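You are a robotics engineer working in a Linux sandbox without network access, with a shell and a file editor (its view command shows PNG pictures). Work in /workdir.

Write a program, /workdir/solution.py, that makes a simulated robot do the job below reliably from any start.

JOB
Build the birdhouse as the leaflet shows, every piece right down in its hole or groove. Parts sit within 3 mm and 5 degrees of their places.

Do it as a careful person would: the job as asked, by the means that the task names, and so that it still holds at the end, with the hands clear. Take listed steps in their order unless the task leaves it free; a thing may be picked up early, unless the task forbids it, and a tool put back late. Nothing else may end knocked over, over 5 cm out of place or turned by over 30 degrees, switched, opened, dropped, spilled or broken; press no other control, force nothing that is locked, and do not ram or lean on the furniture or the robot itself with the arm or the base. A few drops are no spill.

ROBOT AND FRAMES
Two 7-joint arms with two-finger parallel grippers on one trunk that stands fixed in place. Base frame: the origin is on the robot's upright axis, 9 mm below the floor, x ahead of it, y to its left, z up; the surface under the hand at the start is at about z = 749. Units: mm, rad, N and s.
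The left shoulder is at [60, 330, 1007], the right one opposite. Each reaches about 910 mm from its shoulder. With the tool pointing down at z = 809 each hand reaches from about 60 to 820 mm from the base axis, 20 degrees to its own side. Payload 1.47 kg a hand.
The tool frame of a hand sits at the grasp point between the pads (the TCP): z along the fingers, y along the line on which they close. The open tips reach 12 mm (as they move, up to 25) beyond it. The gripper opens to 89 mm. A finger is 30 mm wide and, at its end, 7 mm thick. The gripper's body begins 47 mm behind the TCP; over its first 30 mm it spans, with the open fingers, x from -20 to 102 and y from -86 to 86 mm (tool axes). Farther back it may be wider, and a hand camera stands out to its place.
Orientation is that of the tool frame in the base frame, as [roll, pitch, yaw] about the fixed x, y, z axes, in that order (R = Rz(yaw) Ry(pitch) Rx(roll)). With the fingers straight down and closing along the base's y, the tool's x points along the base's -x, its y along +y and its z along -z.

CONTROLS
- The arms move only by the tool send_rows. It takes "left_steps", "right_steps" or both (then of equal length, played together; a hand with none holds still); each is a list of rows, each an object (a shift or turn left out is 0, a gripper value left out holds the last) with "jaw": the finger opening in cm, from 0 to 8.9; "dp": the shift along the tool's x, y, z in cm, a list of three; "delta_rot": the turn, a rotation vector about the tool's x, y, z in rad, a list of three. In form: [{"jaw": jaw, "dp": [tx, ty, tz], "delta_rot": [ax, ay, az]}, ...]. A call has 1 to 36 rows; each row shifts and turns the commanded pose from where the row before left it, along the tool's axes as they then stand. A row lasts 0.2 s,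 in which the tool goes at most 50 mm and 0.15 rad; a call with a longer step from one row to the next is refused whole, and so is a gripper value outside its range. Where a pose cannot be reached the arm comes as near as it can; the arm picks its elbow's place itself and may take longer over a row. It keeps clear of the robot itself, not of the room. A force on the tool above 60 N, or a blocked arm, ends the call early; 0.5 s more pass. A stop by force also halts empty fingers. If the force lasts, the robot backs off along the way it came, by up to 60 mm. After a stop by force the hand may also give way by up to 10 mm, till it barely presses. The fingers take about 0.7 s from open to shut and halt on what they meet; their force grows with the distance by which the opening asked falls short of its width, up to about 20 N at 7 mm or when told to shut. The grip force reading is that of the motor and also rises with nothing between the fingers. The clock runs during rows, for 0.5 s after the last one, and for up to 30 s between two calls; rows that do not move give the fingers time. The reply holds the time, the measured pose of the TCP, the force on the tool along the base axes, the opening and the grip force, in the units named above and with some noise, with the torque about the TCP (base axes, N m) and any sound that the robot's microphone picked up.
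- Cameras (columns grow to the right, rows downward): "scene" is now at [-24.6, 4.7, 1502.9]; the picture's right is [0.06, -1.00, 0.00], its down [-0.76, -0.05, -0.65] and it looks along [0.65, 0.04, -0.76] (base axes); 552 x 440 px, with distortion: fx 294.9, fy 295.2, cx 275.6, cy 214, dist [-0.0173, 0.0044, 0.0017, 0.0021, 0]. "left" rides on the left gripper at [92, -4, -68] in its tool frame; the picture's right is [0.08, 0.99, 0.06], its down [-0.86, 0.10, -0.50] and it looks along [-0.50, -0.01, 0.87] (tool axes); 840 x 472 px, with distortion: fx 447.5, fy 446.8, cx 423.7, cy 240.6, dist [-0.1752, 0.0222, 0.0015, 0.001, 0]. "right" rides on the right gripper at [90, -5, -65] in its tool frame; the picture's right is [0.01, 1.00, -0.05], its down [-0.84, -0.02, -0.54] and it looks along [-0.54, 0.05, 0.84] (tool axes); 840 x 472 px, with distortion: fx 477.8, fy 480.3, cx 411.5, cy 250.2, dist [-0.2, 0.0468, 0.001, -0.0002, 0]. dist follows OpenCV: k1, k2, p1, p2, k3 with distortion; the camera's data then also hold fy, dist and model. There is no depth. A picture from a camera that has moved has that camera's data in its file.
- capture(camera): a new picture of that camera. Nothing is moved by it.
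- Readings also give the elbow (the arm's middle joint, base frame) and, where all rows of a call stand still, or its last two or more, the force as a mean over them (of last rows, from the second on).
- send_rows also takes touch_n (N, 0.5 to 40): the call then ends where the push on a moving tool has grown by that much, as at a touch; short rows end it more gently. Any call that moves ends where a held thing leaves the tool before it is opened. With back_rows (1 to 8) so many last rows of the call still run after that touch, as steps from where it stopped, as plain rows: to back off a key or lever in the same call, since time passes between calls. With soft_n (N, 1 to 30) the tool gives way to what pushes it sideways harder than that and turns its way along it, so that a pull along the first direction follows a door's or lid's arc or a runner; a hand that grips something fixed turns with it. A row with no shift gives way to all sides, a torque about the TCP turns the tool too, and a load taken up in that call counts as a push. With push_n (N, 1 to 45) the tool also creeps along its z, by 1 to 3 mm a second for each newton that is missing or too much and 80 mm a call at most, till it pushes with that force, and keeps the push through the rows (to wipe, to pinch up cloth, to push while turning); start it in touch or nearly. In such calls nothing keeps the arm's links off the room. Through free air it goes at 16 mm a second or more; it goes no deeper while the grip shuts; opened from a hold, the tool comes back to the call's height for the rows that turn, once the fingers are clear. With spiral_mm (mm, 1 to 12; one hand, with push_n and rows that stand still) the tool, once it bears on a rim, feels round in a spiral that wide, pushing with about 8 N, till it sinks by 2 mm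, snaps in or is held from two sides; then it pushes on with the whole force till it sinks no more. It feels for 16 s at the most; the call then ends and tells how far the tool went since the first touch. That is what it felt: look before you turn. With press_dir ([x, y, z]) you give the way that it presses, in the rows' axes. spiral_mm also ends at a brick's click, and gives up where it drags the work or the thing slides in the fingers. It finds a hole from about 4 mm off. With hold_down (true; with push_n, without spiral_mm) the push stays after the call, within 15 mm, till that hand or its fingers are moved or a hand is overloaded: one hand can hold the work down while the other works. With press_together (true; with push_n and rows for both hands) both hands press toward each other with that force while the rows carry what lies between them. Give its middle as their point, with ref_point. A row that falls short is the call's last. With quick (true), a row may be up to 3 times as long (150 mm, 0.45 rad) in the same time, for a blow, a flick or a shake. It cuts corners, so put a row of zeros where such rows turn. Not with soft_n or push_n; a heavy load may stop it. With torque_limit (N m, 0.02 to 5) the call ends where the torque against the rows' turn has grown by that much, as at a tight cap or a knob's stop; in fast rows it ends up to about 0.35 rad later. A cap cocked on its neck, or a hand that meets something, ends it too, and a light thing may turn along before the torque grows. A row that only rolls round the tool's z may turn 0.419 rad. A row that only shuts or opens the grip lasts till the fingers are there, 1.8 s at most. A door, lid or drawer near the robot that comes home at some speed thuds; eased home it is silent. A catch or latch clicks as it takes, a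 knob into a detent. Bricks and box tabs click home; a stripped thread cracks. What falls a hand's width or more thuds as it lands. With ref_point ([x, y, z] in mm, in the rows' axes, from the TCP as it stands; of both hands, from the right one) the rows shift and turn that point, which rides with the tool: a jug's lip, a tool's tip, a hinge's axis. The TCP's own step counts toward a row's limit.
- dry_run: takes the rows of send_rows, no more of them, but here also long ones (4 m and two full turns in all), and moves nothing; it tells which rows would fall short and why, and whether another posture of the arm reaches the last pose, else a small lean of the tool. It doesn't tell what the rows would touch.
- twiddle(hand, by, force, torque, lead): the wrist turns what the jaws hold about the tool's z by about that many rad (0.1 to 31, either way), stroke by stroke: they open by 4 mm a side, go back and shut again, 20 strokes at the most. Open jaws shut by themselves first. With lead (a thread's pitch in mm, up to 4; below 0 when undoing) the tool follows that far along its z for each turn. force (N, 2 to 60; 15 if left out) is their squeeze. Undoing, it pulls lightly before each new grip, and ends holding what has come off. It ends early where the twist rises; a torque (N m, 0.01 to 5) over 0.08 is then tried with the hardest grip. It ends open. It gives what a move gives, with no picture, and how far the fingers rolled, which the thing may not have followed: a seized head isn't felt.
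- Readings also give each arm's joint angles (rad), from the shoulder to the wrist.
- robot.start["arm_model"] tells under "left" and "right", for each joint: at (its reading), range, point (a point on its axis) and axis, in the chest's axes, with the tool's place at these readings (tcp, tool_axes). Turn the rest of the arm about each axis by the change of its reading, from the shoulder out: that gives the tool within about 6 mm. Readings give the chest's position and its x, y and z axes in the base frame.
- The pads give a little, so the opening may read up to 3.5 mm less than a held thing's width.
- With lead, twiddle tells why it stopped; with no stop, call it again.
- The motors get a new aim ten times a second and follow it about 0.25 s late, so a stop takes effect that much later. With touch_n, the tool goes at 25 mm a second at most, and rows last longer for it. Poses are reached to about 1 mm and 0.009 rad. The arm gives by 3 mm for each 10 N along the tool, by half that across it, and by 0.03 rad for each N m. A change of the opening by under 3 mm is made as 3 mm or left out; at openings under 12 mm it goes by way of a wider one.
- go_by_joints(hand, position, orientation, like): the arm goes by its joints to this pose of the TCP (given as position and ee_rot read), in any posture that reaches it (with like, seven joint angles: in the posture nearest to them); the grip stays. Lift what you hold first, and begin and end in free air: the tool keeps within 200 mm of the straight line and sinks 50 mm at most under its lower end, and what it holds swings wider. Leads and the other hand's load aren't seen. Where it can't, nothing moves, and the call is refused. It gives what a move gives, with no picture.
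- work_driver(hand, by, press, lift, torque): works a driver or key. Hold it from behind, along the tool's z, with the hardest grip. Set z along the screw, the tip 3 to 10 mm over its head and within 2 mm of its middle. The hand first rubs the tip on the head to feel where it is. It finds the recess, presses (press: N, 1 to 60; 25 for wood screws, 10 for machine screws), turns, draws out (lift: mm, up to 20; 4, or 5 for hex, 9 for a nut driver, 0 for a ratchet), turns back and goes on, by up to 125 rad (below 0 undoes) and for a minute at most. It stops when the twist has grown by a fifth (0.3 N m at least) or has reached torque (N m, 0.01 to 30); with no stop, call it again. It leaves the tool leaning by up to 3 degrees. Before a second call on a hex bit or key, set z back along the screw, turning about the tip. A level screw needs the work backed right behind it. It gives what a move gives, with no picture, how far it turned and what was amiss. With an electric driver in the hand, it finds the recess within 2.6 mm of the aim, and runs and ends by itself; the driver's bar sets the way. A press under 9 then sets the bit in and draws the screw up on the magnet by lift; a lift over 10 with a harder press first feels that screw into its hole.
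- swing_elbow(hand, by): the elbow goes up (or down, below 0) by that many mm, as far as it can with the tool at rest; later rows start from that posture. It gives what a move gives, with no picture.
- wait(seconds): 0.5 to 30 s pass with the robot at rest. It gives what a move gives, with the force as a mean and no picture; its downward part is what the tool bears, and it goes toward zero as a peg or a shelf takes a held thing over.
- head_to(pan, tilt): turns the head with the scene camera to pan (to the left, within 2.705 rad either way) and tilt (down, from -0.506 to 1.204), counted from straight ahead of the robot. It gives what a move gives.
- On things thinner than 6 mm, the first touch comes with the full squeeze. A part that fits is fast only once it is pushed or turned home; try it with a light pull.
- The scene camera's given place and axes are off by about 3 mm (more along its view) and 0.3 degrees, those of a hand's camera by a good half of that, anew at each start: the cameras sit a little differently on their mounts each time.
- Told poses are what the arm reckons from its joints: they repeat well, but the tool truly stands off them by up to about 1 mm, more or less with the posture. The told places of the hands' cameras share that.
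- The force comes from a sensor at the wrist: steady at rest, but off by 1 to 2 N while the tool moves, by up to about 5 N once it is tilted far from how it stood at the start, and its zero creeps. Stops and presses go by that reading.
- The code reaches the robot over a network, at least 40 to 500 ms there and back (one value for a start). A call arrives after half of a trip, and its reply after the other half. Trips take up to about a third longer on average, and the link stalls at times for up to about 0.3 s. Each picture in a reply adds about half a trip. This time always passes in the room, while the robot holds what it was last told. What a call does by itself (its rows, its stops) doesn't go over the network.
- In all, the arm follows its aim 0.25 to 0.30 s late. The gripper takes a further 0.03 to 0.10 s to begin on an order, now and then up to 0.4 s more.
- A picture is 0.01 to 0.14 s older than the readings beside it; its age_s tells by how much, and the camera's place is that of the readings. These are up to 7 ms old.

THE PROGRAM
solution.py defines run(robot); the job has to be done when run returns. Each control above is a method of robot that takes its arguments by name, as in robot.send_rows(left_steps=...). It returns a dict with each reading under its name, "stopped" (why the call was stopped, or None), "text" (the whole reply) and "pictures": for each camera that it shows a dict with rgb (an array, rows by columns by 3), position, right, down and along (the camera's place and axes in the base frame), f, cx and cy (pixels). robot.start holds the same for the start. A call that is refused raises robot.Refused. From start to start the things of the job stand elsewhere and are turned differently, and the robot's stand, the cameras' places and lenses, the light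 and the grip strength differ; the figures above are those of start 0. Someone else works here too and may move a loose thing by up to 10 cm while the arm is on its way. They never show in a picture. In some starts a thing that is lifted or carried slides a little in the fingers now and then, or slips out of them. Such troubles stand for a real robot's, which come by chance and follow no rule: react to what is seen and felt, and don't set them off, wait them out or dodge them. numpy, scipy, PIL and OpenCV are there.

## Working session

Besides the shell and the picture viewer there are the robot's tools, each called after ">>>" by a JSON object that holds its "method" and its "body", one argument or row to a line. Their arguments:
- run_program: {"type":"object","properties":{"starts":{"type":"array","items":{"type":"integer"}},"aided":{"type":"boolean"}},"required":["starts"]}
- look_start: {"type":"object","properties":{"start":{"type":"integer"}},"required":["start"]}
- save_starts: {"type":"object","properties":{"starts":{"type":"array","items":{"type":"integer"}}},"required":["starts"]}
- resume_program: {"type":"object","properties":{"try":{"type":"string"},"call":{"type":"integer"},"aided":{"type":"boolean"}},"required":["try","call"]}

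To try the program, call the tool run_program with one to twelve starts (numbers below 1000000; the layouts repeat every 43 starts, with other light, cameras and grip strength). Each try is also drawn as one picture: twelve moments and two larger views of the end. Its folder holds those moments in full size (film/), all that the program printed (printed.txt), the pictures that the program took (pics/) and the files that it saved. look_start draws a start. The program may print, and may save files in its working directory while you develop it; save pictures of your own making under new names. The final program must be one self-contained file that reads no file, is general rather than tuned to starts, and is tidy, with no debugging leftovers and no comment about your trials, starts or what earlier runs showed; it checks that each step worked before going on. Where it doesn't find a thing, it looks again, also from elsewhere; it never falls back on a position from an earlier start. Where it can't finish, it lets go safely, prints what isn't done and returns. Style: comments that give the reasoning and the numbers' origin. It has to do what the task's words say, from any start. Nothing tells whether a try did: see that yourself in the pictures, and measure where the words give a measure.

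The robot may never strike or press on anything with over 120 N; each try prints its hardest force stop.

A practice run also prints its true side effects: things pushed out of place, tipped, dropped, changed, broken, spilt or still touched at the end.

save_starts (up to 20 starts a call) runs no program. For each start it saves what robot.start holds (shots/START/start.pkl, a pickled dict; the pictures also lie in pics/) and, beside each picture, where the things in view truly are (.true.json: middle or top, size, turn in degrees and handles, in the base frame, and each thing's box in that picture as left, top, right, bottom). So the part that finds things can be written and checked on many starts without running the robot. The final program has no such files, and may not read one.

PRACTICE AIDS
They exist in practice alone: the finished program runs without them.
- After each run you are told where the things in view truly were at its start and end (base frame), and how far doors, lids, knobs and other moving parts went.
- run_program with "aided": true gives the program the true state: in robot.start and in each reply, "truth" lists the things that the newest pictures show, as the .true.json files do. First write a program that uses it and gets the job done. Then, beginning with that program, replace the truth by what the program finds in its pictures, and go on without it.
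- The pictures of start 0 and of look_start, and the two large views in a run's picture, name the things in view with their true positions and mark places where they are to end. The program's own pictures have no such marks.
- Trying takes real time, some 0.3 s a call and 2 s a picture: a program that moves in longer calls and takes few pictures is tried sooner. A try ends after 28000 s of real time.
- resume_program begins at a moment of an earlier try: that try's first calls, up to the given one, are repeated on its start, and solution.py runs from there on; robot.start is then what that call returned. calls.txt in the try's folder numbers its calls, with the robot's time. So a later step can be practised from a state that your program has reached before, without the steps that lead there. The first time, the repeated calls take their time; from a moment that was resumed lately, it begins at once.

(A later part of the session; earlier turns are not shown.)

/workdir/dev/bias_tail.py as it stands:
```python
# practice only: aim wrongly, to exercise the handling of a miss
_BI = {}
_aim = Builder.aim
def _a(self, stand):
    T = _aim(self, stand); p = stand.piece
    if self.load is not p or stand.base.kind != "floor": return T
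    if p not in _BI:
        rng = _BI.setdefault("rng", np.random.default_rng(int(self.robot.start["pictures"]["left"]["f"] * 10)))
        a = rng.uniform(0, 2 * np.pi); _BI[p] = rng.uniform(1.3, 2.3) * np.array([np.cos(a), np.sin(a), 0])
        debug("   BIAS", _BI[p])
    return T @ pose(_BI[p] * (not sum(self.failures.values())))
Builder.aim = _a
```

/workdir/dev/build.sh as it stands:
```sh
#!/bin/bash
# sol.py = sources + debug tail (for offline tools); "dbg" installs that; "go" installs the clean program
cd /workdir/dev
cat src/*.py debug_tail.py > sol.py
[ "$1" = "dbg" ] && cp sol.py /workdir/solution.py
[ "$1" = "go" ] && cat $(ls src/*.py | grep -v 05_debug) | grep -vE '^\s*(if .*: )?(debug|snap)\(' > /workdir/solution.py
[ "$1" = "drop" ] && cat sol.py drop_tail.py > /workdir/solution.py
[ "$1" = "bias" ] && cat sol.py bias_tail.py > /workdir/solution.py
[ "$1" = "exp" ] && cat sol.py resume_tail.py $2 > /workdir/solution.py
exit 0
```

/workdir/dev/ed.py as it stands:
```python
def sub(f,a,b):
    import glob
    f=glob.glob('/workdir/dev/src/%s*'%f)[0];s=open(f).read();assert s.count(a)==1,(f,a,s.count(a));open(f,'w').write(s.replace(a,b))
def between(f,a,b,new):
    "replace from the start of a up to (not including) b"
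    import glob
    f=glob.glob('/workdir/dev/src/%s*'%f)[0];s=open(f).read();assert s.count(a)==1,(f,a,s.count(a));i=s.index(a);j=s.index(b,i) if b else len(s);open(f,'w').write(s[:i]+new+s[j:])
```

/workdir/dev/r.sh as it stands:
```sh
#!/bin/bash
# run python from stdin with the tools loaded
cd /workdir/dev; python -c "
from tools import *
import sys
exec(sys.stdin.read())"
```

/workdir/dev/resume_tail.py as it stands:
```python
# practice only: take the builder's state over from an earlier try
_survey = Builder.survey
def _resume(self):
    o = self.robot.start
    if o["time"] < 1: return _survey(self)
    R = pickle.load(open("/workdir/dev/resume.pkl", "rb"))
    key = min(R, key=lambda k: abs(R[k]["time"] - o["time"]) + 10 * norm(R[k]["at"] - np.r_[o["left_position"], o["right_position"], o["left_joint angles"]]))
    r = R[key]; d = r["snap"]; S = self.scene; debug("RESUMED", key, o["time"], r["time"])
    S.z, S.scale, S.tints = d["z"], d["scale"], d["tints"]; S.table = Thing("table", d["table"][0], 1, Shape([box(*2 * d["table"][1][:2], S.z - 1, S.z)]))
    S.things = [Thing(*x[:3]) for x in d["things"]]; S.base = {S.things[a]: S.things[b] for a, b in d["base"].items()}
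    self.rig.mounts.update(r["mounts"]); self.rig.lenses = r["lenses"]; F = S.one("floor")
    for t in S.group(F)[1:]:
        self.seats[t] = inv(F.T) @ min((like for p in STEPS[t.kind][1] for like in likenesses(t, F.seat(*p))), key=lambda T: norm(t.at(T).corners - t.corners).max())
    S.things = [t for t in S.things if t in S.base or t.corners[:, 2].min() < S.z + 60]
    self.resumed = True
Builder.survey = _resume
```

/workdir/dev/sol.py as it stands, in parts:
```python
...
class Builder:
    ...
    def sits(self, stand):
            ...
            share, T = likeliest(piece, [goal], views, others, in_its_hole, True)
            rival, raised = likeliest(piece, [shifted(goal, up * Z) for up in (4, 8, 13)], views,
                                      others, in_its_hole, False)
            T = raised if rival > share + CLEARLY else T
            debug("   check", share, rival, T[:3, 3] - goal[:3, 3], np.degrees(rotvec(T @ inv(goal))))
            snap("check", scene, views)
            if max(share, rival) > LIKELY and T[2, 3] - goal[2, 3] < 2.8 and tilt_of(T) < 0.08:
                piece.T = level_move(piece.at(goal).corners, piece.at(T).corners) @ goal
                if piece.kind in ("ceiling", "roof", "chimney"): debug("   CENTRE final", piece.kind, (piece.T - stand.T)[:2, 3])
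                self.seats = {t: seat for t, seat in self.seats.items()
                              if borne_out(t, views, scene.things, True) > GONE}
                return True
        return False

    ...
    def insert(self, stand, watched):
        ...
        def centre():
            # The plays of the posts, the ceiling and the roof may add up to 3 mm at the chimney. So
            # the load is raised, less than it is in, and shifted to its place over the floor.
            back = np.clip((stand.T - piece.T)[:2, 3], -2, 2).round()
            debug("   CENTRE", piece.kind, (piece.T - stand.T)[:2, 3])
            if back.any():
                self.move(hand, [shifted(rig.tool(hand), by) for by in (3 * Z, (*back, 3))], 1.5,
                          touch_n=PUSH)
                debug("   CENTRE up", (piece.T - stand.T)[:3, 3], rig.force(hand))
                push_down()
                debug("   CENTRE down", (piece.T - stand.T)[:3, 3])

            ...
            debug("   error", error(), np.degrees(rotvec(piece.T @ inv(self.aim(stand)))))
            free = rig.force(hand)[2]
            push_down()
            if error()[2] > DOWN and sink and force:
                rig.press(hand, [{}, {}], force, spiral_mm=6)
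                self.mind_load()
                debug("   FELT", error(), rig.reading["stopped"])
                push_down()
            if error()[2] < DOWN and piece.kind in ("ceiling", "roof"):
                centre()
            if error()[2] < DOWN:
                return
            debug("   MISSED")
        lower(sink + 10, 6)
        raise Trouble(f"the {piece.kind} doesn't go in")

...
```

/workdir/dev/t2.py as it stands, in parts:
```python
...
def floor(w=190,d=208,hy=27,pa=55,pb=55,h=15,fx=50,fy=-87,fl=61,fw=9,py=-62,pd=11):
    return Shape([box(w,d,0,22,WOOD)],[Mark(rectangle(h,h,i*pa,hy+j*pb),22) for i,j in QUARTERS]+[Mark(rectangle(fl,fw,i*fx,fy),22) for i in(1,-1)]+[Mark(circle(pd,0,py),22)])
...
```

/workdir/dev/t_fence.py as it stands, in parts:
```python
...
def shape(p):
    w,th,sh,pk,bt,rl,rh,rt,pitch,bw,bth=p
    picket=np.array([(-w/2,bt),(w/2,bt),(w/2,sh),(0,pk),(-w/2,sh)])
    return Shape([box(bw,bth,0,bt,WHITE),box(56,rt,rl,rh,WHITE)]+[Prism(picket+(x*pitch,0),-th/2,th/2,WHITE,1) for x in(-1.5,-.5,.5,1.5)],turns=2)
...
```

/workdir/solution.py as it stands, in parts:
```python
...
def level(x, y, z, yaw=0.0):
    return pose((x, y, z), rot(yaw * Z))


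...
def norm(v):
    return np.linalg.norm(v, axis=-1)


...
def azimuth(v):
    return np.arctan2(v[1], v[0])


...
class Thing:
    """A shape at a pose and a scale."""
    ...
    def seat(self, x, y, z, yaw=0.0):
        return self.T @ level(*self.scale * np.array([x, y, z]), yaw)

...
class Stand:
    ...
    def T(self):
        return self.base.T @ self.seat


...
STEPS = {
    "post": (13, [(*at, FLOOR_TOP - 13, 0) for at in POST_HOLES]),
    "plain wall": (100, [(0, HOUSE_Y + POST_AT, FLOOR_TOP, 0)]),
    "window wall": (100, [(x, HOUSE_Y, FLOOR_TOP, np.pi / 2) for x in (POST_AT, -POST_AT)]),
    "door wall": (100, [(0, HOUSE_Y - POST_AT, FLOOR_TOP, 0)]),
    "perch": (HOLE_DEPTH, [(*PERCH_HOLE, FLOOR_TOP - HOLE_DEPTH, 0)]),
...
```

>>> {"method": "run_program", "body": {
  "starts": [289,286,293,285],
  "aided": false
}}

```text
start 289: the program ran to its end; ended at 935 s after 540 calls; force stops 0; side effects: none; picture: runs/062_start289/film.png
truly, at the start (base frame, mm): birdhouse floor middle [483.0, 228.0, 748.0], turned 80.0 degrees; grooved corner post middle [577.0, -35.0, 809.0], turned 111.0 degrees; grooved corner post middle [601.0, -97.0, 809.0], turned -68.0 degrees; grooved corner post middle [624.0, -159.0, 809.0], turned 111.0 degrees; grooved corner post middle [648.0, -222.0, 809.0], turned 111.0 degrees; pink door wall middle [494.0, 572.0, 796.0], turned -91.0 degrees; cream window wall middle [582.0, 441.0, 796.0], turned -91.0 degrees; green plain wall middle [491.0, 443.0, 796.0], turned -91.0 degrees; cream window wall middle [585.0, 570.0, 796.0], turned -91.0 degrees; picket fence middle [500.0, -73.0, 773.0], turned 111.0 degrees; picket fence middle [564.0, -244.0, 773.0], turned 111.0 degrees; yellow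 perch middle [492.0, 64.0, 765.0], turned -10.0 degrees; pine ceiling board middle [354.0, -12.0, 753.0], turned -165.0 degrees; blue roof middle [334.0, 466.0, 781.0], turned -103.0 degrees; red chimney middle [497.0, -215.0, 759.0], turned 129.0 degrees; post block middle [570.0, -144.0, 749.0], turned -69.0 degrees
truly, at the end (base frame, mm): birdhouse floor middle [483.0, 228.0, 748.0], turned 80.0 degrees; grooved corner post middle [413.0, 296.0, 807.0], turned 170.0 degrees; grooved corner post middle [393.0, 187.0, 807.0], turned -10.0 degrees; grooved corner post middle [522.0, 277.0, 807.0], turned 170.0 degrees; grooved corner post middle [502.0, 168.0, 807.0], turned 171.0 degrees; cream window wall middle [448.0, 177.0, 808.0], turned 170.0 degrees; green plain wall middle [403.0, 241.0, 808.0], turned 80.0 degrees; picket fence middle [579.0, 262.0, 771.0], turned 80.0 degrees; picket fence middle [560.0, 163.0, 771.0], turned -100.0 degrees; pine ceiling board middle [457.0, 232.0, 876.0], turned -100.0 degrees; blue roof middle [457.0, 232.0, 913.0], turned -100.0 degrees; red chimney middle [458.0, 232.0, 968.0], turned 169.0 degrees; wall block middle [538.0, 507.0, 749.0], turned -91.0 degrees
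The birdhouse is built.
cpu 129 pics 159 calls 540

start 286: the program ran to its end; ended at 1088 s after 525 calls; force stops 0; side effects: none; picture: runs/062_start286/film.png
truly, at the start (base frame, mm): birdhouse floor middle [581.0, -37.0, 756.0], turned -116.0 degrees; grooved corner post middle [703.0, -264.0, 813.0], turned 86.0 degrees; grooved corner post middle [699.0, -326.0, 813.0], turned 86.0 degrees; grooved corner post middle [694.0, -387.0, 813.0], turned 86.0 degrees; grooved corner post middle [689.0, -449.0, 813.0], turned 86.0 degrees; pink door wall middle [732.0, 201.0, 802.0], turned 86.0 degrees; cream window wall middle [656.0, 326.0, 802.0], turned 86.0 degrees; green plain wall middle [648.0, 206.0, 802.0], turned -94.0 degrees; cream window wall middle [740.0, 320.0, 802.0], turned -94.0 degrees; picket fence middle [623.0, -266.0, 780.0], turned 86.0 degrees; picket fence middle [610.0, -434.0, 780.0], turned 86.0 degrees; yellow perch middle [456.0, -432.0, 772.0], turned -173.0 degrees; pine ceiling board middle [423.0, -263.0, 762.0], turned -118.0 degrees; blue roof middle [485.0, 256.0, 787.0], turned 171.0 degrees; red chimney middle [770.0, -300.0, 767.0], turned -124.0 degrees; post block middle [654.0, -353.0, 757.0], turned -94.0 degrees
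truly, at the end (base frame, mm): birdhouse floor middle [581.0, -37.0, 756.0], turned -116.0 degrees; grooved corner post middle [628.0, -117.0, 811.0], turned 64.0 degrees; grooved corner post middle [535.0, -72.0, 811.0], turned 64.0 degrees; grooved corner post middle [580.0, 21.0, 811.0], turned 155.0 degrees; grooved corner post middle [672.0, -24.0, 811.0], turned -116.0 degrees; pink door wall middle [558.0, -26.0, 813.0], turned 64.0 degrees; cream window wall middle [581.0, -95.0, 813.0], turned -26.0 degrees; cream window wall middle [626.0, -2.0, 813.0], turned 154.0 degrees; picket fence middle [529.0, 41.0, 778.0], turned -116.0 degrees; picket fence middle [488.0, -43.0, 778.0], turned -116.0 degrees; yellow perch middle [529.0, -11.0, 780.0], turned -144.0 degrees; pine ceiling board middle [604.0, -47.0, 876.0], turned -26.0 degrees; blue roof middle [604.0, -48.0, 910.0], turned -116.0 degrees; red chimney middle [604.0, -47.0, 961.0], turned -26.0 degrees
The birdhouse is built.
cpu 149 pics 159 calls 525

start 293: the program ran to its end; ended at 878 s after 533 calls; force stops 0; side effects: none; picture: runs/062_start293/film.png
truly, at the start (base frame, mm): birdhouse floor middle [555.0, -6.0, 750.0], turned -119.0 degrees; grooved corner post middle [651.0, -220.0, 816.0], turned 79.0 degrees; grooved corner post middle [637.0, -290.0, 816.0], turned 79.0 degrees; grooved corner post middle [624.0, -360.0, 816.0], turned 79.0 degrees; grooved corner post middle [610.0, -430.0, 816.0], turned 77.0 degrees; pink door wall middle [658.0, 354.0, 802.0], turned 83.0 degrees; cream window wall middle [755.0, 341.0, 802.0], turned 83.0 degrees; green plain wall middle [640.0, 216.0, 802.0], turned 83.0 degrees; cream window wall middle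 [737.0, 204.0, 802.0], turned 83.0 degrees; picket fence middle [558.0, -212.0, 778.0], turned 79.0 degrees; picket fence middle [522.0, -404.0, 778.0], turned 79.0 degrees; yellow perch middle [662.0, -512.0, 769.0], turned -9.0 degrees; pine ceiling board middle [420.0, -261.0, 756.0], turned -106.0 degrees; blue roof middle [513.0, 251.0, 786.0], turned 177.0 degrees; red chimney middle [698.0, -265.0, 763.0], turned -101.0 degrees; post block middle [583.0, -316.0, 751.0], turned -101.0 degrees
truly, at the end (base frame, mm): birdhouse floor middle [555.0, -5.0, 750.0], turned -119.0 degrees; grooved corner post middle [603.0, -100.0, 814.0], turned 61.0 degrees; grooved corner post middle [661.0, 5.0, 814.0], turned 61.0 degrees; grooved corner post middle [499.0, -41.0, 814.0], turned 60.0 degrees; grooved corner post middle [557.0, 63.0, 814.0], turned 151.0 degrees; pink door wall middle [528.0, 10.0, 815.0], turned -119.0 degrees; cream window wall middle [552.0, -71.0, 815.0], turned 151.0 degrees; picket fence middle [499.0, 88.0, 776.0], turned -119.0 degrees; picket fence middle [447.0, -7.0, 776.0], turned -119.0 degrees; yellow perch middle [497.0, 28.0, 777.0], turned -153.0 degrees; pine ceiling board middle [580.0, -19.0, 888.0], turned -29.0 degrees; blue roof middle [580.0, -20.0, 928.0], turned -119.0 degrees; red chimney middle [580.0, -20.0, 987.0], turned -29.0 degrees; post block middle [582.0, -316.0, 751.0], turned -101.0 degrees
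The birdhouse is built.
cpu 140 pics 159 calls 533

start 285: the program ran to its end; ended at 969 s after 575 calls; force stops 0; side effects: none; picture: runs/062_start285/film.png
truly, at the start (base frame, mm): birdhouse floor middle [604.0, -64.0, 746.0], turned 0.0 degrees; grooved corner post middle [767.0, -251.0, 802.0], turned 75.0 degrees; grooved corner post middle [751.0, -310.0, 802.0], turned 75.0 degrees; grooved corner post middle [736.0, -369.0, 802.0], turned 75.0 degrees; grooved corner post middle [720.0, -428.0, 802.0], turned 75.0 degrees; pink door wall middle [766.0, 248.0, 791.0], turned -78.0 degrees; cream window wall middle [684.0, 231.0, 791.0], turned -78.0 degrees; green plain wall middle [790.0, 132.0, 791.0], turned -78.0 degrees; cream window wall middle [709.0, 115.0, 791.0], turned 102.0 degrees; picket fence middle [688.0, -239.0, 770.0], turned 75.0 degrees; picket fence middle [646.0, -400.0, 770.0], turned 75.0 degrees; yellow perch middle [764.0, -140.0, 762.0], turned -37.0 degrees; pine ceiling board middle [511.0, -299.0, 751.0], turned 178.0 degrees; blue roof middle [506.0, 265.0, 777.0], turned 121.0 degrees; red chimney middle [582.0, -415.0, 757.0], turned 165.0 degrees; post block middle [703.0, -329.0, 747.0], turned -105.0 degrees
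truly, at the end (base frame, mm): birdhouse floor middle [606.0, -64.0, 746.0], turned 0.0 degrees; grooved corner post middle [555.0, -91.0, 801.0], turned 90.0 degrees; grooved corner post middle [555.0, 11.0, 801.0], turned -1.0 degrees; grooved corner post middle [657.0, 11.0, 801.0], turned 2.0 degrees; cream window wall middle [555.0, -41.0, 802.0], turned -89.0 degrees; green plain wall middle [606.0, 10.0, 802.0], turned 0.0 degrees; picket fence middle [560.0, -145.0, 768.0], turned 0.0 degrees; picket fence middle [653.0, -144.0, 768.0], turned 0.0 degrees; pine ceiling board middle [607.0, -40.0, 865.0], turned -180.0 degrees; blue roof middle [608.0, -39.0, 898.0], turned 0.0 degrees; red chimney middle [607.0, -39.0, 949.0], turned 90.0 degrees
the chimney slipped out of the fingers; trying again
The birdhouse is built.
cpu 137 pics 164 calls 575
```

```bash
cd /workdir/dev; cp solution_060.py ../solution.py; for d in ../runs/062_start*; do echo $d; grep "CENTRE\|TROUBLE\|MISSED" $d/log.txt | cut -c10-110; done
```

```text
../runs/062_start285
 ceiling [0.21 0.6 ]
 up [ 0.31 -0.13  0.58] [0.5 0.2 0.8]
 down [0.31 0.02 0.48]
 final ceiling [ 0.18 -0.43]
 roof [-0.03 -0.48]
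 final roof [-0.45 -0.25]
E the chimney slipped out of the fingers
 final chimney [ 2.43 -0.35]
../runs/062_start286
 ceiling [0.81 0.32]
 up [-0.37 -0.04  0.61] [-0.1 -0.1  0.1]
 down [-0.29  0.38  0.09]
 final ceiling [-0.45  0.36]
 roof [1.06 0.99]
 up [-0.42  0.22  0.79] [ 0.1  0.3 -1.6]
 down [-0.13 -0.21  1.02]
 final roof [ 0.   -0.24]
 final chimney [ 0.29 -0.2 ]
../runs/062_start289
 ceiling [1.25 0.32]
 up [-0.51  0.57  0.37] [ 0.2 -0.3 -0.9]
 down [0.29 0.13 0.53]
 final ceiling [0.13 0.37]
 roof [0.65 0.95]
 up [-1.04 -0.01  0.53] [-0.3 -0.3 -1.4]
 down [-0.64 -0.24  0.68]
 final roof [-0.7  -0.15]
 final chimney [ 0.72 -0.79]
../runs/062_start293
 ceiling [-0.04  0.82]
 up [ 0.06 -1.32  0.27] [ 0.2  0.  -0.8]
 down [-0.04 -0.41 -0.2 ]
 final ceiling [-0.1  -0.13]
 roof [0.06 0.79]
 up [-0.25  0.24  0.12] [ 0.9  0.5 -1.3]
 down [ 0.23 -0.06 -0.3 ]
 final roof [ 0.12 -0.05]
 final chimney [-0.23 -1.26]
```

```bash
cd /workdir/dev && python - <<'E'
from ed import *
sub('80','''            # the load is raised, less than it is in, and shifted to its place over the floor.
''','''            # the push is eased by the 3 mm that the arm gave, and the load centred over the floor.
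''')
sub('80','''piece.kind in ("ceiling", "roof"):
                centre()''','''piece.kind in ("ceiling", "roof", "chimney"):
                centre()''')
E
./build.sh go; diff solution_060.py ../solution.py; awk 'length>100' ../solution.py | wc -l; python -m py_compile ../solution.py; md5sum ../solution.py; cp -r src src_063; cp ../solution.py solution_063.py; ls ../runs | grep -cE "start(29[5-9]|30[0-9])"
```

```text
2266a2267,2275
>         def centre():
>             # The plays of the posts, the ceiling and the roof may add up to 3 mm at the chimney. So
>             # the push is eased by the 3 mm that the arm gave, and the load centred over the floor.
>             back = np.clip((stand.T - piece.T)[:2, 3], -2, 2).round()
>             if back.any():
>                 self.move(hand, [shifted(rig.tool(hand), by) for by in (3 * Z, (*back, 3))], 1.5,
>                           touch_n=PUSH)
>                 push_down()
> 
2292a2302,2303
>             if error()[2] < DOWN and piece.kind in ("ceiling", "roof", "chimney"):
>                 centre()
0
b1e8037de6e2dc0d134e3ff88ce09285  ../solution.py
0
```

>>> {"method": "run_program", "body": {
  "starts": [295,296,297,298,299],
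  "aided": false
}}

```text
start 295: the program ran to its end; ended at 944 s after 535 calls; force stops 0; side effects: none; picture: runs/063_start295/film.png
truly, at the start (base frame, mm): birdhouse floor middle [579.0, 102.0, 756.0], turned 24.0 degrees; grooved corner post middle [583.0, 487.0, 817.0], turned 98.0 degrees; grooved corner post middle [592.0, 421.0, 817.0], turned 10.0 degrees; grooved corner post middle [602.0, 355.0, 817.0], turned 100.0 degrees; grooved corner post middle [611.0, 289.0, 817.0], turned 98.0 degrees; pink door wall middle [663.0, -311.0, 804.0], turned 102.0 degrees; cream window wall middle [724.0, -166.0, 804.0], turned 102.0 degrees; green plain wall middle [635.0, -185.0, 804.0], turned 102.0 degrees; cream window wall middle [752.0, -292.0, 804.0], turned 102.0 degrees; picket fence middle [499.0, 465.0, 781.0], turned 98.0 degrees; picket fence middle [525.0, 286.0, 781.0], turned 98.0 degrees; yellow perch middle [415.0, 67.0, 773.0], turned 129.0 degrees; pine ceiling board middle [470.0, -278.0, 761.0], turned -155.0 degrees; blue roof middle [380.0, 326.0, 789.0], turned 10.0 degrees; red chimney middle [403.0, -72.0, 767.0], turned 15.0 degrees; post block middle [552.0, 382.0, 757.0], turned -82.0 degrees
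truly, at the end (base frame, mm): birdhouse floor middle [579.0, 102.0, 756.0], turned 24.0 degrees; grooved corner post middle [496.0, 155.0, 815.0], turned -66.0 degrees; grooved corner post middle [540.0, 53.0, 815.0], turned -66.0 degrees; cream window wall middle [518.0, 105.0, 816.0], turned -67.0 degrees; picket fence middle [568.0, 1.0, 779.0], turned 24.0 degrees; picket fence middle [660.0, 42.0, 779.0], turned 24.0 degrees; yellow perch middle [604.0, 44.0, 781.0], turned 114.0 degrees; blue roof middle [569.0, 125.0, 921.0], turned 24.0 degrees; red chimney middle [569.0, 125.0, 976.0], turned 24.0 degrees; post block middle [552.0, 382.0, 757.0], turned -82.0 degrees
The birdhouse is built.

start 296: the program ran to its end; ended at 1148 s after 587 calls; force stops 0; side effects: none; picture: runs/063_start296/film.png
truly, at the start (base frame, mm): birdhouse floor middle [605.0, -17.0, 756.0], turned 164.0 degrees; grooved corner post middle [621.0, -241.0, 816.0], turned 70.0 degrees; grooved corner post middle [598.0, -303.0, 816.0], turned 70.0 degrees; grooved corner post middle [576.0, -365.0, 816.0], turned 70.0 degrees; grooved corner post middle [554.0, -427.0, 816.0], turned 70.0 degrees; pink door wall middle [729.0, 328.0, 804.0], turned 81.0 degrees; cream window wall middle [709.0, 202.0, 804.0], turned -99.0 degrees; green plain wall middle [640.0, 341.0, 804.0], turned 81.0 degrees; cream window wall middle [621.0, 215.0, 804.0], turned -99.0 degrees; picket fence middle [538.0, -221.0, 782.0], turned 70.0 degrees; picket fence middle [477.0, -389.0, 782.0], turned 70.0 degrees; yellow perch middle [340.0, -81.0, 773.0], turned 153.0 degrees; pine ceiling board middle [362.0, -315.0, 762.0], turned -18.0 degrees; blue roof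 middle [441.0, 276.0, 789.0], turned -4.0 degrees; red chimney middle [672.0, -268.0, 768.0], turned -39.0 degrees; post block middle [545.0, -319.0, 757.0], turned -110.0 degrees
truly, at the end (base frame, mm): birdhouse floor middle [606.0, -17.0, 756.0], turned 164.0 degrees; grooved corner post middle [531.0, -80.0, 814.0], turned -16.0 degrees; grooved corner post middle [561.0, 25.0, 814.0], turned 75.0 degrees; cream window wall middle [546.0, -28.0, 816.0], turned -106.0 degrees; picket fence middle [582.0, 80.0, 780.0], turned 164.0 degrees; blue roof middle [599.0, -43.0, 919.0], turned -16.0 degrees; red chimney middle [599.0, -43.0, 974.0], turned 163.0 degrees; post block middle [545.0, -319.0, 757.0], turned -110.0 degrees
the chimney isn't where it was; trying again
The birdhouse is built.

start 297: the program ran to its end; ended at 889 s after 538 calls; force stops 0; side effects: none; picture: runs/063_start297/film.png
truly, at the start (base frame, mm): birdhouse floor middle [492.0, 111.0, 746.0], turned -168.0 degrees; grooved corner post middle [596.0, 500.0, 807.0], turned 98.0 degrees; grooved corner post middle [606.0, 434.0, 807.0], turned 98.0 degrees; grooved corner post middle [615.0, 369.0, 807.0], turned 98.0 degrees; grooved corner post middle [625.0, 303.0, 807.0], turned 98.0 degrees; pink door wall middle [558.0, -67.0, 794.0], turned -90.0 degrees; cream window wall middle [648.0, -66.0, 794.0], turned 90.0 degrees; green plain wall middle [559.0, -195.0, 794.0], turned -90.0 degrees; cream window wall middle [649.0, -195.0, 794.0], turned 90.0 degrees; picket fence middle [513.0, 479.0, 772.0], turned 98.0 degrees; picket fence middle [539.0, 300.0, 772.0], turned 98.0 degrees; yellow perch middle [640.0, 148.0, 763.0],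 turned 99.0 degrees; pine ceiling board middle [434.0, -131.0, 751.0], turned -173.0 degrees; blue roof middle [358.0, 360.0, 779.0], turned -89.0 degrees; red chimney middle [358.0, -17.0, 757.0], turned -84.0 degrees; wall block middle [604.0, -131.0, 747.0], turned -90.0 degrees
truly, at the end (base frame, mm): birdhouse floor middle [493.0, 111.0, 746.0], turned -168.0 degrees; grooved corner post middle [434.0, 128.0, 805.0], turned -169.0 degrees; grooved corner post middle [456.0, 20.0, 805.0], turned 103.0 degrees; cream window wall middle [445.0, 74.0, 806.0], turned 102.0 degrees; picket fence middle [525.0, 207.0, 770.0], turned -168.0 degrees; picket fence middle [426.0, 186.0, 770.0], turned -168.0 degrees; blue roof middle [499.0, 85.0, 911.0], turned -168.0 degrees; red chimney middle [500.0, 84.0, 965.0], turned 102.0 degrees; post block middle [566.0, 395.0, 747.0], turned -82.0 degrees
The birdhouse is built.

start 298: the program ran to its end; ended at 1226 s after 658 calls; force stops 0; side effects: none; picture: runs/063_start298/film.png
truly, at the start (base frame, mm): birdhouse floor middle [535.0, 20.0, 746.0], turned 77.0 degrees; grooved corner post middle [766.0, 437.0, 810.0], turned 85.0 degrees; grooved corner post middle [760.0, 368.0, 810.0], turned 85.0 degrees; grooved corner post middle [753.0, 299.0, 810.0], turned 85.0 degrees; grooved corner post middle [747.0, 230.0, 810.0], turned 85.0 degrees; pink door wall middle [768.0, -170.0, 797.0], turned 88.0 degrees; cream window wall middle [674.0, -166.0, 797.0], turned 88.0 degrees; green plain wall middle [763.0, -304.0, 797.0], turned 88.0 degrees; cream window wall middle [668.0, -300.0, 797.0], turned 88.0 degrees; picket fence middle [676.0, 436.0, 773.0], turned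 85.0 degrees; picket fence middle [659.0, 247.0, 773.0], turned 85.0 degrees; yellow perch middle [638.0, -459.0, 764.0], turned 157.0 degrees; pine ceiling board middle [482.0, -239.0, 752.0], turned 168.0 degrees; blue roof middle [484.0, 345.0, 781.0], turned 45.0 degrees; red chimney middle [587.0, -382.0, 758.0], turned -92.0 degrees
truly, at the end (base frame, mm): birdhouse floor middle [536.0, 20.0, 746.0], turned 78.0 degrees; grooved corner post middle [578.0, 69.0, 808.0], turned 77.0 degrees; grooved corner post middle [465.0, 94.0, 808.0], turned -12.0 degrees; grooved corner post middle [440.0, -18.0, 808.0], turned 78.0 degrees; cream window wall middle [522.0, 82.0, 809.0], turned -12.0 degrees; green plain wall middle [453.0, 38.0, 809.0], turned 78.0 degrees; cream window wall middle [497.0, -31.0, 809.0], turned -13.0 degrees; picket fence middle [614.0, -51.0, 771.0], turned 78.0 degrees; picket fence middle [637.0, 51.0, 771.0], turned 78.0 degrees; pine ceiling board middle [509.0, 26.0, 880.0], turned -102.0 degrees; blue roof middle [509.0, 26.0, 919.0], turned 78.0 degrees; red chimney middle [509.0, 26.0, 976.0], turned -11.0 degrees
the chimney isn't where it was; trying again
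The birdhouse is built.

start 299: the program ran to its end; ended at 960 s after 557 calls; force stops 0; side effects: none; picture: runs/063_start299/film.png
truly, at the start (base frame, mm): birdhouse floor middle [451.0, 149.0, 752.0], turned 29.0 degrees; grooved corner post middle [641.0, -4.0, 814.0], turned 109.0 degrees; grooved corner post middle [662.0, -67.0, 814.0], turned 108.0 degrees; grooved corner post middle [683.0, -130.0, 814.0], turned 109.0 degrees; grooved corner post middle [704.0, -193.0, 814.0], turned 109.0 degrees; pink door wall middle [288.0, 501.0, 801.0], turned -98.0 degrees; cream window wall middle [270.0, 373.0, 801.0], turned 82.0 degrees; green plain wall middle [360.0, 361.0, 801.0], turned 82.0 degrees; cream window wall middle [378.0, 489.0, 801.0], turned -98.0 degrees; picket fence middle [562.0, -40.0, 778.0], turned 109.0 degrees; picket fence middle [620.0, -212.0, 778.0], turned 109.0 degrees; yellow perch middle [824.0, -41.0, 770.0], turned -69.0 degrees; pine ceiling board middle [450.0, -104.0, 758.0], turned 119.0 degrees; blue roof middle [536.0, 467.0, 786.0], turned -2.0 degrees; red chimney middle [451.0, -230.0, 764.0], turned 104.0 degrees; post block middle [629.0, -113.0, 754.0], turned -71.0 degrees
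truly, at the end (base frame, mm): birdhouse floor middle [452.0, 149.0, 752.0], turned 29.0 degrees; grooved corner post middle [462.0, 247.0, 812.0], turned -149.0 degrees; grooved corner post middle [364.0, 194.0, 812.0], turned -150.0 degrees; grooved corner post middle [418.0, 96.0, 812.0], turned 118.0 degrees; cream window wall middle [391.0, 146.0, 813.0], turned -61.0 degrees; green plain wall middle [413.0, 220.0, 813.0], turned 28.0 degrees; picket fence middle [539.0, 96.0, 776.0], turned 29.0 degrees; picket fence middle [450.0, 48.0, 776.0], turned 29.0 degrees; pine ceiling board middle [440.0, 172.0, 881.0], turned 118.0 degrees; blue roof middle [440.0, 172.0, 918.0], turned -151.0 degrees; red chimney middle [440.0, 172.0, 973.0], turned 119.0 degrees; wall block middle [324.0, 431.0, 754.0], turned 82.0 degrees
the post slipped out of the fingers; trying again
The birdhouse is built.
```

>>> {"method": "run_program", "body": {
  "starts": [300,301,302,303,304],
  "aided": false
}}

```text
start 300: the program ran to its end; ended at 2788 s after 1001 calls; force stops 0; side effects: none; picture: runs/064_start300/film.png
truly, at the start (base frame, mm): birdhouse floor middle [600.0, 25.0, 742.0], turned 16.0 degrees; grooved corner post middle [690.0, -108.0, 798.0], turned 133.0 degrees; grooved corner post middle [733.0, -153.0, 798.0], turned 133.0 degrees; grooved corner post middle [775.0, -199.0, 798.0], turned 133.0 degrees; grooved corner post middle [817.0, -244.0, 798.0], turned 133.0 degrees; pink door wall middle [610.0, 305.0, 787.0], turned 104.0 degrees; cream window wall middle [581.0, 422.0, 787.0], turned 104.0 degrees; green plain wall middle [692.0, 326.0, 787.0], turned 104.0 degrees; cream window wall middle [664.0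, 442.0, 787.0], turned 104.0 degrees; picket fence middle [638.0, -169.0, 766.0], turned 133.0 degrees; picket fence middle [753.0, -292.0, 766.0], turned 133.0 degrees; yellow perch middle [808.0, -404.0, 758.0], turned -155.0 degrees; pine ceiling board middle [530.0, -251.0, 747.0], turned 124.0 degrees; blue roof middle [491.0, 230.0, 773.0], turned -79.0 degrees; red chimney middle [674.0, -313.0, 752.0], turned 38.0 degrees; post block middle [723.0, -205.0, 742.0], turned -47.0 degrees
truly, at the end (base frame, mm): birdhouse floor middle [601.0, 26.0, 742.0], turned 16.0 degrees; grooved corner post middle [629.0, 113.0, 797.0], turned -163.0 degrees; grooved corner post middle [530.0, 84.0, 797.0], turned -74.0 degrees; grooved corner post middle [658.0, 13.0, 797.0], turned -163.0 degrees; grooved corner post middle [558.0, -15.0, 797.0], turned 106.0 degrees; pink door wall middle [577.0, 257.0, 757.0], turned 104.0 degrees; cream window wall middle [644.0, 63.0, 798.0], turned 106.0 degrees; green plain wall middle [580.0, 98.0, 798.0], turned -164.0 degrees; cream window wall middle [531.0, 364.0, 757.0], turned 111.0 degrees; picket fence middle [638.0, -169.0, 766.0], turned 133.0 degrees; picket fence middle [753.0, -292.0, 766.0], turned 133.0 degrees; yellow perch middle [808.0, -404.0, 758.0], turned -155.0 degrees; pine ceiling board middle [530.0, -251.0, 747.0], turned 124.0 degrees; blue roof middle [465.0, 200.0, 773.0], turned -59.0 degrees; red chimney middle [674.0, -313.0, 752.0], turned 38.0 degrees; wall block middle [539.0, 336.0, 742.0], turned -51.0 degrees
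the window wall slipped out of the fingers; trying again
the window wall wasn't gripped well; trying again
Stopped, as too many tries have failed. Not built in: window wall, door wall, perch, fence, fence, ceiling, roof, chimney.

start 301: the program ran to its end; ended at 940 s after 575 calls; force stops 0; side effects: none; picture: runs/064_start301/film.png
truly, at the start (base frame, mm): birdhouse floor middle [609.0, 4.0, 760.0], turned -107.0 degrees; grooved corner post middle [697.0, -204.0, 818.0], turned 107.0 degrees; grooved corner post middle [715.0, -264.0, 818.0], turned 107.0 degrees; grooved corner post middle [734.0, -325.0, 818.0], turned -161.0 degrees; grooved corner post middle [753.0, -385.0, 818.0], turned 107.0 degrees; pink door wall middle [616.0, 374.0, 806.0], turned 105.0 degrees; cream window wall middle [647.0, 256.0, 806.0], turned 105.0 degrees; green plain wall middle [730.0, 277.0, 806.0], turned 105.0 degrees; cream window wall middle [699.0, 396.0, 806.0], turned 105.0 degrees; picket fence middle [622.0, -236.0, 784.0], turned 107.0 degrees; picket fence middle [673.0, -401.0, 784.0], turned 107.0 degrees; yellow perch middle [821.0, -414.0, 776.0], turned -172.0 degrees; pine ceiling board middle [519.0, -285.0, 765.0], turned 109.0 degrees; blue roof middle [487.0, 237.0, 791.0], turned 99.0 degrees; red chimney middle [802.0, -331.0, 771.0], turned 8.0 degrees; wall block middle [673.0, 326.0, 761.0], turned -75.0 degrees
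truly, at the end (base frame, mm): birdhouse floor middle [611.0, 2.0, 760.0], turned -108.0 degrees; grooved corner post middle [701.0, 29.0, 816.0], turned -108.0 degrees; grooved corner post middle [568.0, -40.0, 816.0], turned -18.0 degrees; grooved corner post middle [600.0, 61.0, 816.0], turned 166.0 degrees; pink door wall middle [585.0, 10.0, 817.0], turned 72.0 degrees; cream window wall middle [618.0, -55.0, 817.0], turned 163.0 degrees; cream window wall middle [650.0, 45.0, 817.0], turned 162.0 degrees; picket fence middle [517.0, -18.0, 782.0], turned -108.0 degrees; picket fence middle [546.0, 73.0, 782.0], turned -108.0 degrees; yellow perch middle [554.0, 21.0, 784.0], turned -176.0 degrees; pine ceiling board middle [634.0, -5.0, 882.0], turned 163.0 degrees; blue roof middle [634.0, -4.0, 917.0], turned 73.0 degrees; red chimney middle [634.0, -5.0, 969.0], turned 73.0 degrees
the roof slipped out of the fingers; trying again
The birdhouse is built.

start 302: the program ran to its end; ended at 927 s after 540 calls; force stops 0; side effects: none; picture: runs/064_start302/film.png
truly, at the start (base frame, mm): birdhouse floor middle [503.0, 20.0, 760.0], turned 13.0 degrees; grooved corner post middle [680.0, -228.0, 824.0], turned 86.0 degrees; grooved corner post middle [675.0, -297.0, 824.0], turned 86.0 degrees; grooved corner post middle [671.0, -366.0, 824.0], turned 86.0 degrees; grooved corner post middle [666.0, -435.0, 824.0], turned 86.0 degrees; pink door wall middle [661.0, 368.0, 811.0], turned 78.0 degrees; cream window wall middle [569.0, 388.0, 811.0], turned 78.0 degrees; green plain wall middle [632.0, 237.0, 811.0], turned 78.0 degrees; cream window wall middle [540.0, 257.0, 811.0], turned 78.0 degrees; picket fence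 middle [591.0, -231.0, 787.0], turned 86.0 degrees; picket fence middle [578.0, -419.0, 787.0], turned 86.0 degrees; yellow perch middle [443.0, -383.0, 778.0], turned -6.0 degrees; pine ceiling board middle [448.0, -240.0, 766.0], turned -103.0 degrees; blue roof middle [413.0, 291.0, 795.0], turned -111.0 degrees; red chimney middle [501.0, -439.0, 773.0], turned -108.0 degrees; post block middle [626.0, -328.0, 761.0], turned -94.0 degrees
truly, at the end (base frame, mm): birdhouse floor middle [503.0, 20.0, 760.0], turned 13.0 degrees; grooved corner post middle [540.0, 116.0, 822.0], turned 12.0 degrees; grooved corner post middle [427.0, 91.0, 822.0], turned 101.0 degrees; grooved corner post middle [452.0, -22.0, 822.0], turned 103.0 degrees; pink door wall middle [509.0, -10.0, 824.0], turned 12.0 degrees; green plain wall middle [483.0, 103.0, 824.0], turned 12.0 degrees; cream window wall middle [440.0, 34.0, 824.0], turned -77.0 degrees; picket fence middle [472.0, -80.0, 785.0], turned 13.0 degrees; pine ceiling board middle [496.0, 48.0, 894.0], turned -77.0 degrees; blue roof middle [497.0, 47.0, 933.0], turned -167.0 degrees; red chimney middle [497.0, 48.0, 990.0], turned -77.0 degrees; wall block middle [600.0, 313.0, 761.0], turned -102.0 degrees
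The birdhouse is built.

start 303: the program ran to its end; ended at 994 s after 548 calls; force stops 0; side effects: none; picture: runs/064_start303/film.png
truly, at the start (base frame, mm): birdhouse floor middle [518.0, -11.0, 749.0], turned 12.0 degrees; grooved corner post middle [728.0, -169.0, 806.0], turned 91.0 degrees; grooved corner post middle [730.0, -231.0, 806.0], turned 91.0 degrees; grooved corner post middle [731.0, -293.0, 806.0], turned 91.0 degrees; grooved corner post middle [732.0, -355.0, 806.0], turned 91.0 degrees; pink door wall middle [658.0, 302.0, 795.0], turned 107.0 degrees; cream window wall middle [623.0, 417.0, 795.0], turned -73.0 degrees; green plain wall middle [542.0, 393.0, 795.0], turned -73.0 degrees; cream window wall middle [577.0, 277.0, 795.0], turned 107.0 degrees; picket fence middle [648.0, -179.0, 773.0], turned -89.0 degrees; picket fence middle [652.0, -348.0, 773.0], turned 91.0 degrees; yellow perch middle [583.0, -268.0, 765.0], turned 51.0 degrees; pine ceiling board middle [420.0, -232.0, 755.0], turned 76.0 degrees; blue roof middle [409.0, 312.0, 780.0], turned -81.0 degrees; red chimney middle [457.0, -360.0, 760.0], turned 170.0 degrees; wall block middle [600.0, 347.0, 750.0], turned -73.0 degrees
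truly, at the end (base frame, mm): birdhouse floor middle [518.0, -11.0, 749.0], turned 12.0 degrees; grooved corner post middle [474.0, -49.0, 804.0], turned 102.0 degrees; grooved corner post middle [552.0, 75.0, 804.0], turned 11.0 degrees; grooved corner post middle [451.0, 53.0, 804.0], turned 101.0 degrees; cream window wall middle [463.0, 1.0, 806.0], turned -77.0 degrees; green plain wall middle [502.0, 63.0, 806.0], turned 12.0 degrees; picket fence middle [490.0, -101.0, 771.0], turned -167.0 degrees; pine ceiling board middle [513.0, 13.0, 869.0], turned 102.0 degrees; blue roof middle [514.0, 13.0, 904.0], turned -167.0 degrees; red chimney middle [514.0, 14.0, 955.0], turned -167.0 degrees; wall block middle [600.0, 347.0, 750.0], turned -73.0 degrees
The birdhouse is built.

start 304: the program ran to its end; ended at 995 s after 543 calls; force stops 0; side effects: none; picture: runs/064_start304/film.png
truly, at the start (base frame, mm): birdhouse floor middle [603.0, -155.0, 755.0], turned -105.0 degrees; grooved corner post middle [684.0, 19.0, 817.0], turned -98.0 degrees; grooved corner post middle [694.0, 86.0, 817.0], turned -98.0 degrees; grooved corner post middle [704.0, 153.0, 817.0], turned 169.0 degrees; grooved corner post middle [714.0, 220.0, 817.0], turned -98.0 degrees; pink door wall middle [659.0, -529.0, 804.0], turned 78.0 degrees; cream window wall middle [686.0, -400.0, 804.0], turned 78.0 degrees; green plain wall middle [595.0, -381.0, 804.0], turned 78.0 degrees; cream window wall middle [568.0, -510.0, 804.0], turned 78.0 degrees; picket fence middle [772.0, 15.0, 781.0], turned -98.0 degrees; picket fence middle [799.0, 198.0, 781.0], turned -98.0 degrees; yellow perch middle [750.0, -420.0, 772.0], turned 12.0 degrees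; pine ceiling board middle [462.0, -408.0, 761.0], turned -29.0 degrees; blue roof middle [561.0, 142.0, 789.0], turned -15.0 degrees; red chimney middle [719.0, -556.0, 767.0], turned -101.0 degrees; post block middle [745.0, 113.0, 756.0], turned 82.0 degrees
truly, at the end (base frame, mm): birdhouse floor middle [603.0, -155.0, 755.0], turned -105.0 degrees; grooved corner post middle [699.0, -122.0, 815.0], turned 166.0 degrees; grooved corner post middle [589.0, -93.0, 815.0], turned 164.0 degrees; grooved corner post middle [560.0, -202.0, 815.0], turned -105.0 degrees; pink door wall middle [575.0, -148.0, 817.0], turned -105.0 degrees; cream window wall middle [644.0, -108.0, 817.0], turned -14.0 degrees; picket fence middle [504.0, -181.0, 779.0], turned -105.0 degrees; picket fence middle [530.0, -82.0, 779.0], turned -105.0 degrees; yellow perch middle [542.0, -139.0, 781.0], turned 23.0 degrees; pine ceiling board middle [630.0, -162.0, 886.0], turned -15.0 degrees; blue roof middle [629.0, -161.0, 923.0], turned -105.0 degrees; red chimney middle [629.0, -162.0, 979.0], turned -15.0 degrees; wall block middle [627.0, -455.0, 756.0], turned 78.0 degrees
The birdhouse is built.
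```

View /workdir/runs/064_start300/film.png

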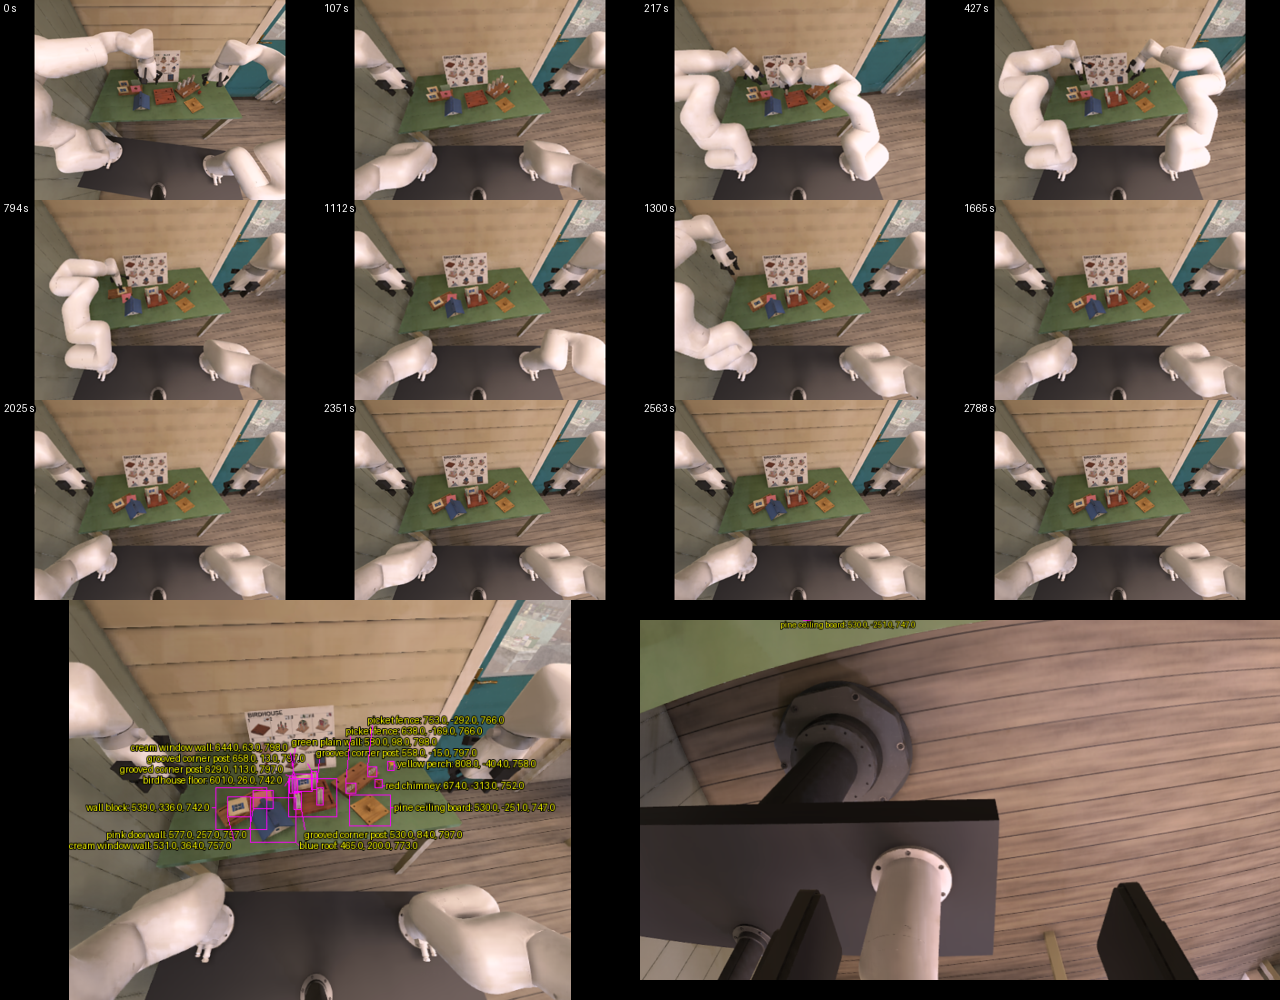

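```bash
cd /workdir/dev && md5sum ../solution.py ../runs/064_start304/solution.py && ./r.sh <<'E'
D={295:("583 487 611 289 499 465 525 286","579 102 756 24","p 496 155 815 -66,p 540 53 815 -66,w 518 105 816 -67,f 568 1 779 24,f 660 42 779 24,y 604 44 781 114,r 569 125 921 24,h 569 125 976 24"),
296:("621 -241 554 -427 538 -221 477 -389","606 -17 756 164","p 531 -80 814 -16,p 561 25 814 75,w 546 -28 816 -106,f 582 80 780 164,r 599 -43 919 -16,h 599 -43 974 163"),
297:("596 500 625 303 513 479 539 300","493 111 746 -168","p 434 128 805 -169,p 456 20 805 103,w 445 74 806 102,f 525 207 770 -168,f 426 186 770 -168,r 499 85 911 -168,h 500 84 965 102"),
298:("766 437 747 230 676 436 659 247","536 20 746 78","p 578 69 808 77,p 465 94 808 -12,p 440 -18 808 78,w 522 82 809 -12,g 453 38 809 78,w 497 -31 809 -13,f 614 -51 771 78,f 637 51 771 78,c 509 26 880 -102,r 509 26 919 78,h 509 26 976 -11"),
299:("641 -4 704 -193 562 -40 620 -212","452 149 752 29","p 462 247 812 -149,p 364 194 812 -150,p 418 96 812 118,w 391 146 813 -61,g 413 220 813 28,f 539 96 776 29,f 450 48 776 29,c 440 172 881 118,r 440 172 918 -151,h 440 172 973 119"),
301:("697 -204 753 -385 622 -236 673 -401","611 2 760 -108","p 701 29 816 -108,p 568 -40 816 -18,p 600 61 816 166,d 585 10 817 72,w 618 -55 817 163,w 650 45 817 162,f 517 -18 782 -108,f 546 73 782 -108,y 554 21 784 -176,c 634 -5 882 163,r 634 -4 917 73,h 634 -5 969 73"),
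302:("680 -228 666 -435 591 -231 578 -419","503 20 760 13","p 540 116 822 12,p 427 91 822 101,p 452 -22 822 103,d 509 -10 824 12,g 483 103 824 12,w 440 34 824 -77,f 472 -80 785 13,c 496 48 894 -77,r 497 47 933 -167,h 497 48 990 -77"),
303:("728 -169 732 -355 648 -179 652 -348","518 -11 749 12","p 474 -49 804 102,p 552 75 804 11,p 451 53 804 101,w 463 1 806 -77,g 502 63 806 12,f 490 -101 771 -167,c 513 13 869 102,r 514 13 904 -167,h 514 14 955 -167"),
304:("684 19 714 220 772 15 799 198","603 -155 755 -105","p 699 -122 815 166,p 589 -93 815 164,p 560 -202 815 -105,d 575 -148 817 -105,w 644 -108 817 -14,f 504 -181 779 -105,f 530 -82 779 -105,y 542 -139 781 23,c 630 -162 886 -15,r 629 -161 923 -105,h 629 -162 979 -15")}
K=dict(p='post',d='door wall',w='window wall',g='plain wall',f='fence',y='perch',c='ceiling',r='roof',h='chimney')
for s,(a,f,ps) in D.items():
    a=np.array(a.split(),float).reshape(4,2);sc=(norm(a[0]-a[1])+norm(a[2]-a[3]))/378;f=np.array(f.split(),float)
    F=Thing('floor',level(f[0],f[1],f[2]-11*sc,np.radians(f[3])),sc);E=[]
    for p in ps.split(','):
        k=K[p[0]];v=np.array(p.split()[1:],float);t=min((Thing(k,F.seat(*q),sc) for q in STEPS[k][1]),key=lambda t:norm(t.middle-v[:3]));m=360/t.shape.turns
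        E.append((norm(t.middle-v[:3]),0 if k=='perch' else abs((v[3]-np.degrees(azimuth(t.T[:3,0]))+m/2)%m-m/2),k))
    w=max(E);print(s,len(E),'in view; worst %.1f mm'%w[0],w[2],'worst turn %.0f deg'%max(e[1] for e in E))
E
```

```text
b1e8037de6e2dc0d134e3ff88ce09285  ../solution.py
b1e8037de6e2dc0d134e3ff88ce09285  ../runs/064_start304/solution.py
295 8 in view; worst 1.8 mm window wall worst turn 1 deg
296 6 in view; worst 1.2 mm window wall worst turn 1 deg
297 7 in view; worst 2.2 mm chimney worst turn 1 deg
298 11 in view; worst 1.6 mm fence worst turn 1 deg
299 10 in view; worst 1.8 mm post worst turn 2 deg
301 12 in view; worst 1.8 mm roof worst turn 4 deg
302 10 in view; worst 2.1 mm post worst turn 2 deg
303 9 in view; worst 1.7 mm chimney worst turn 1 deg
304 11 in view; worst 1.2 mm ceiling worst turn 1 deg
```

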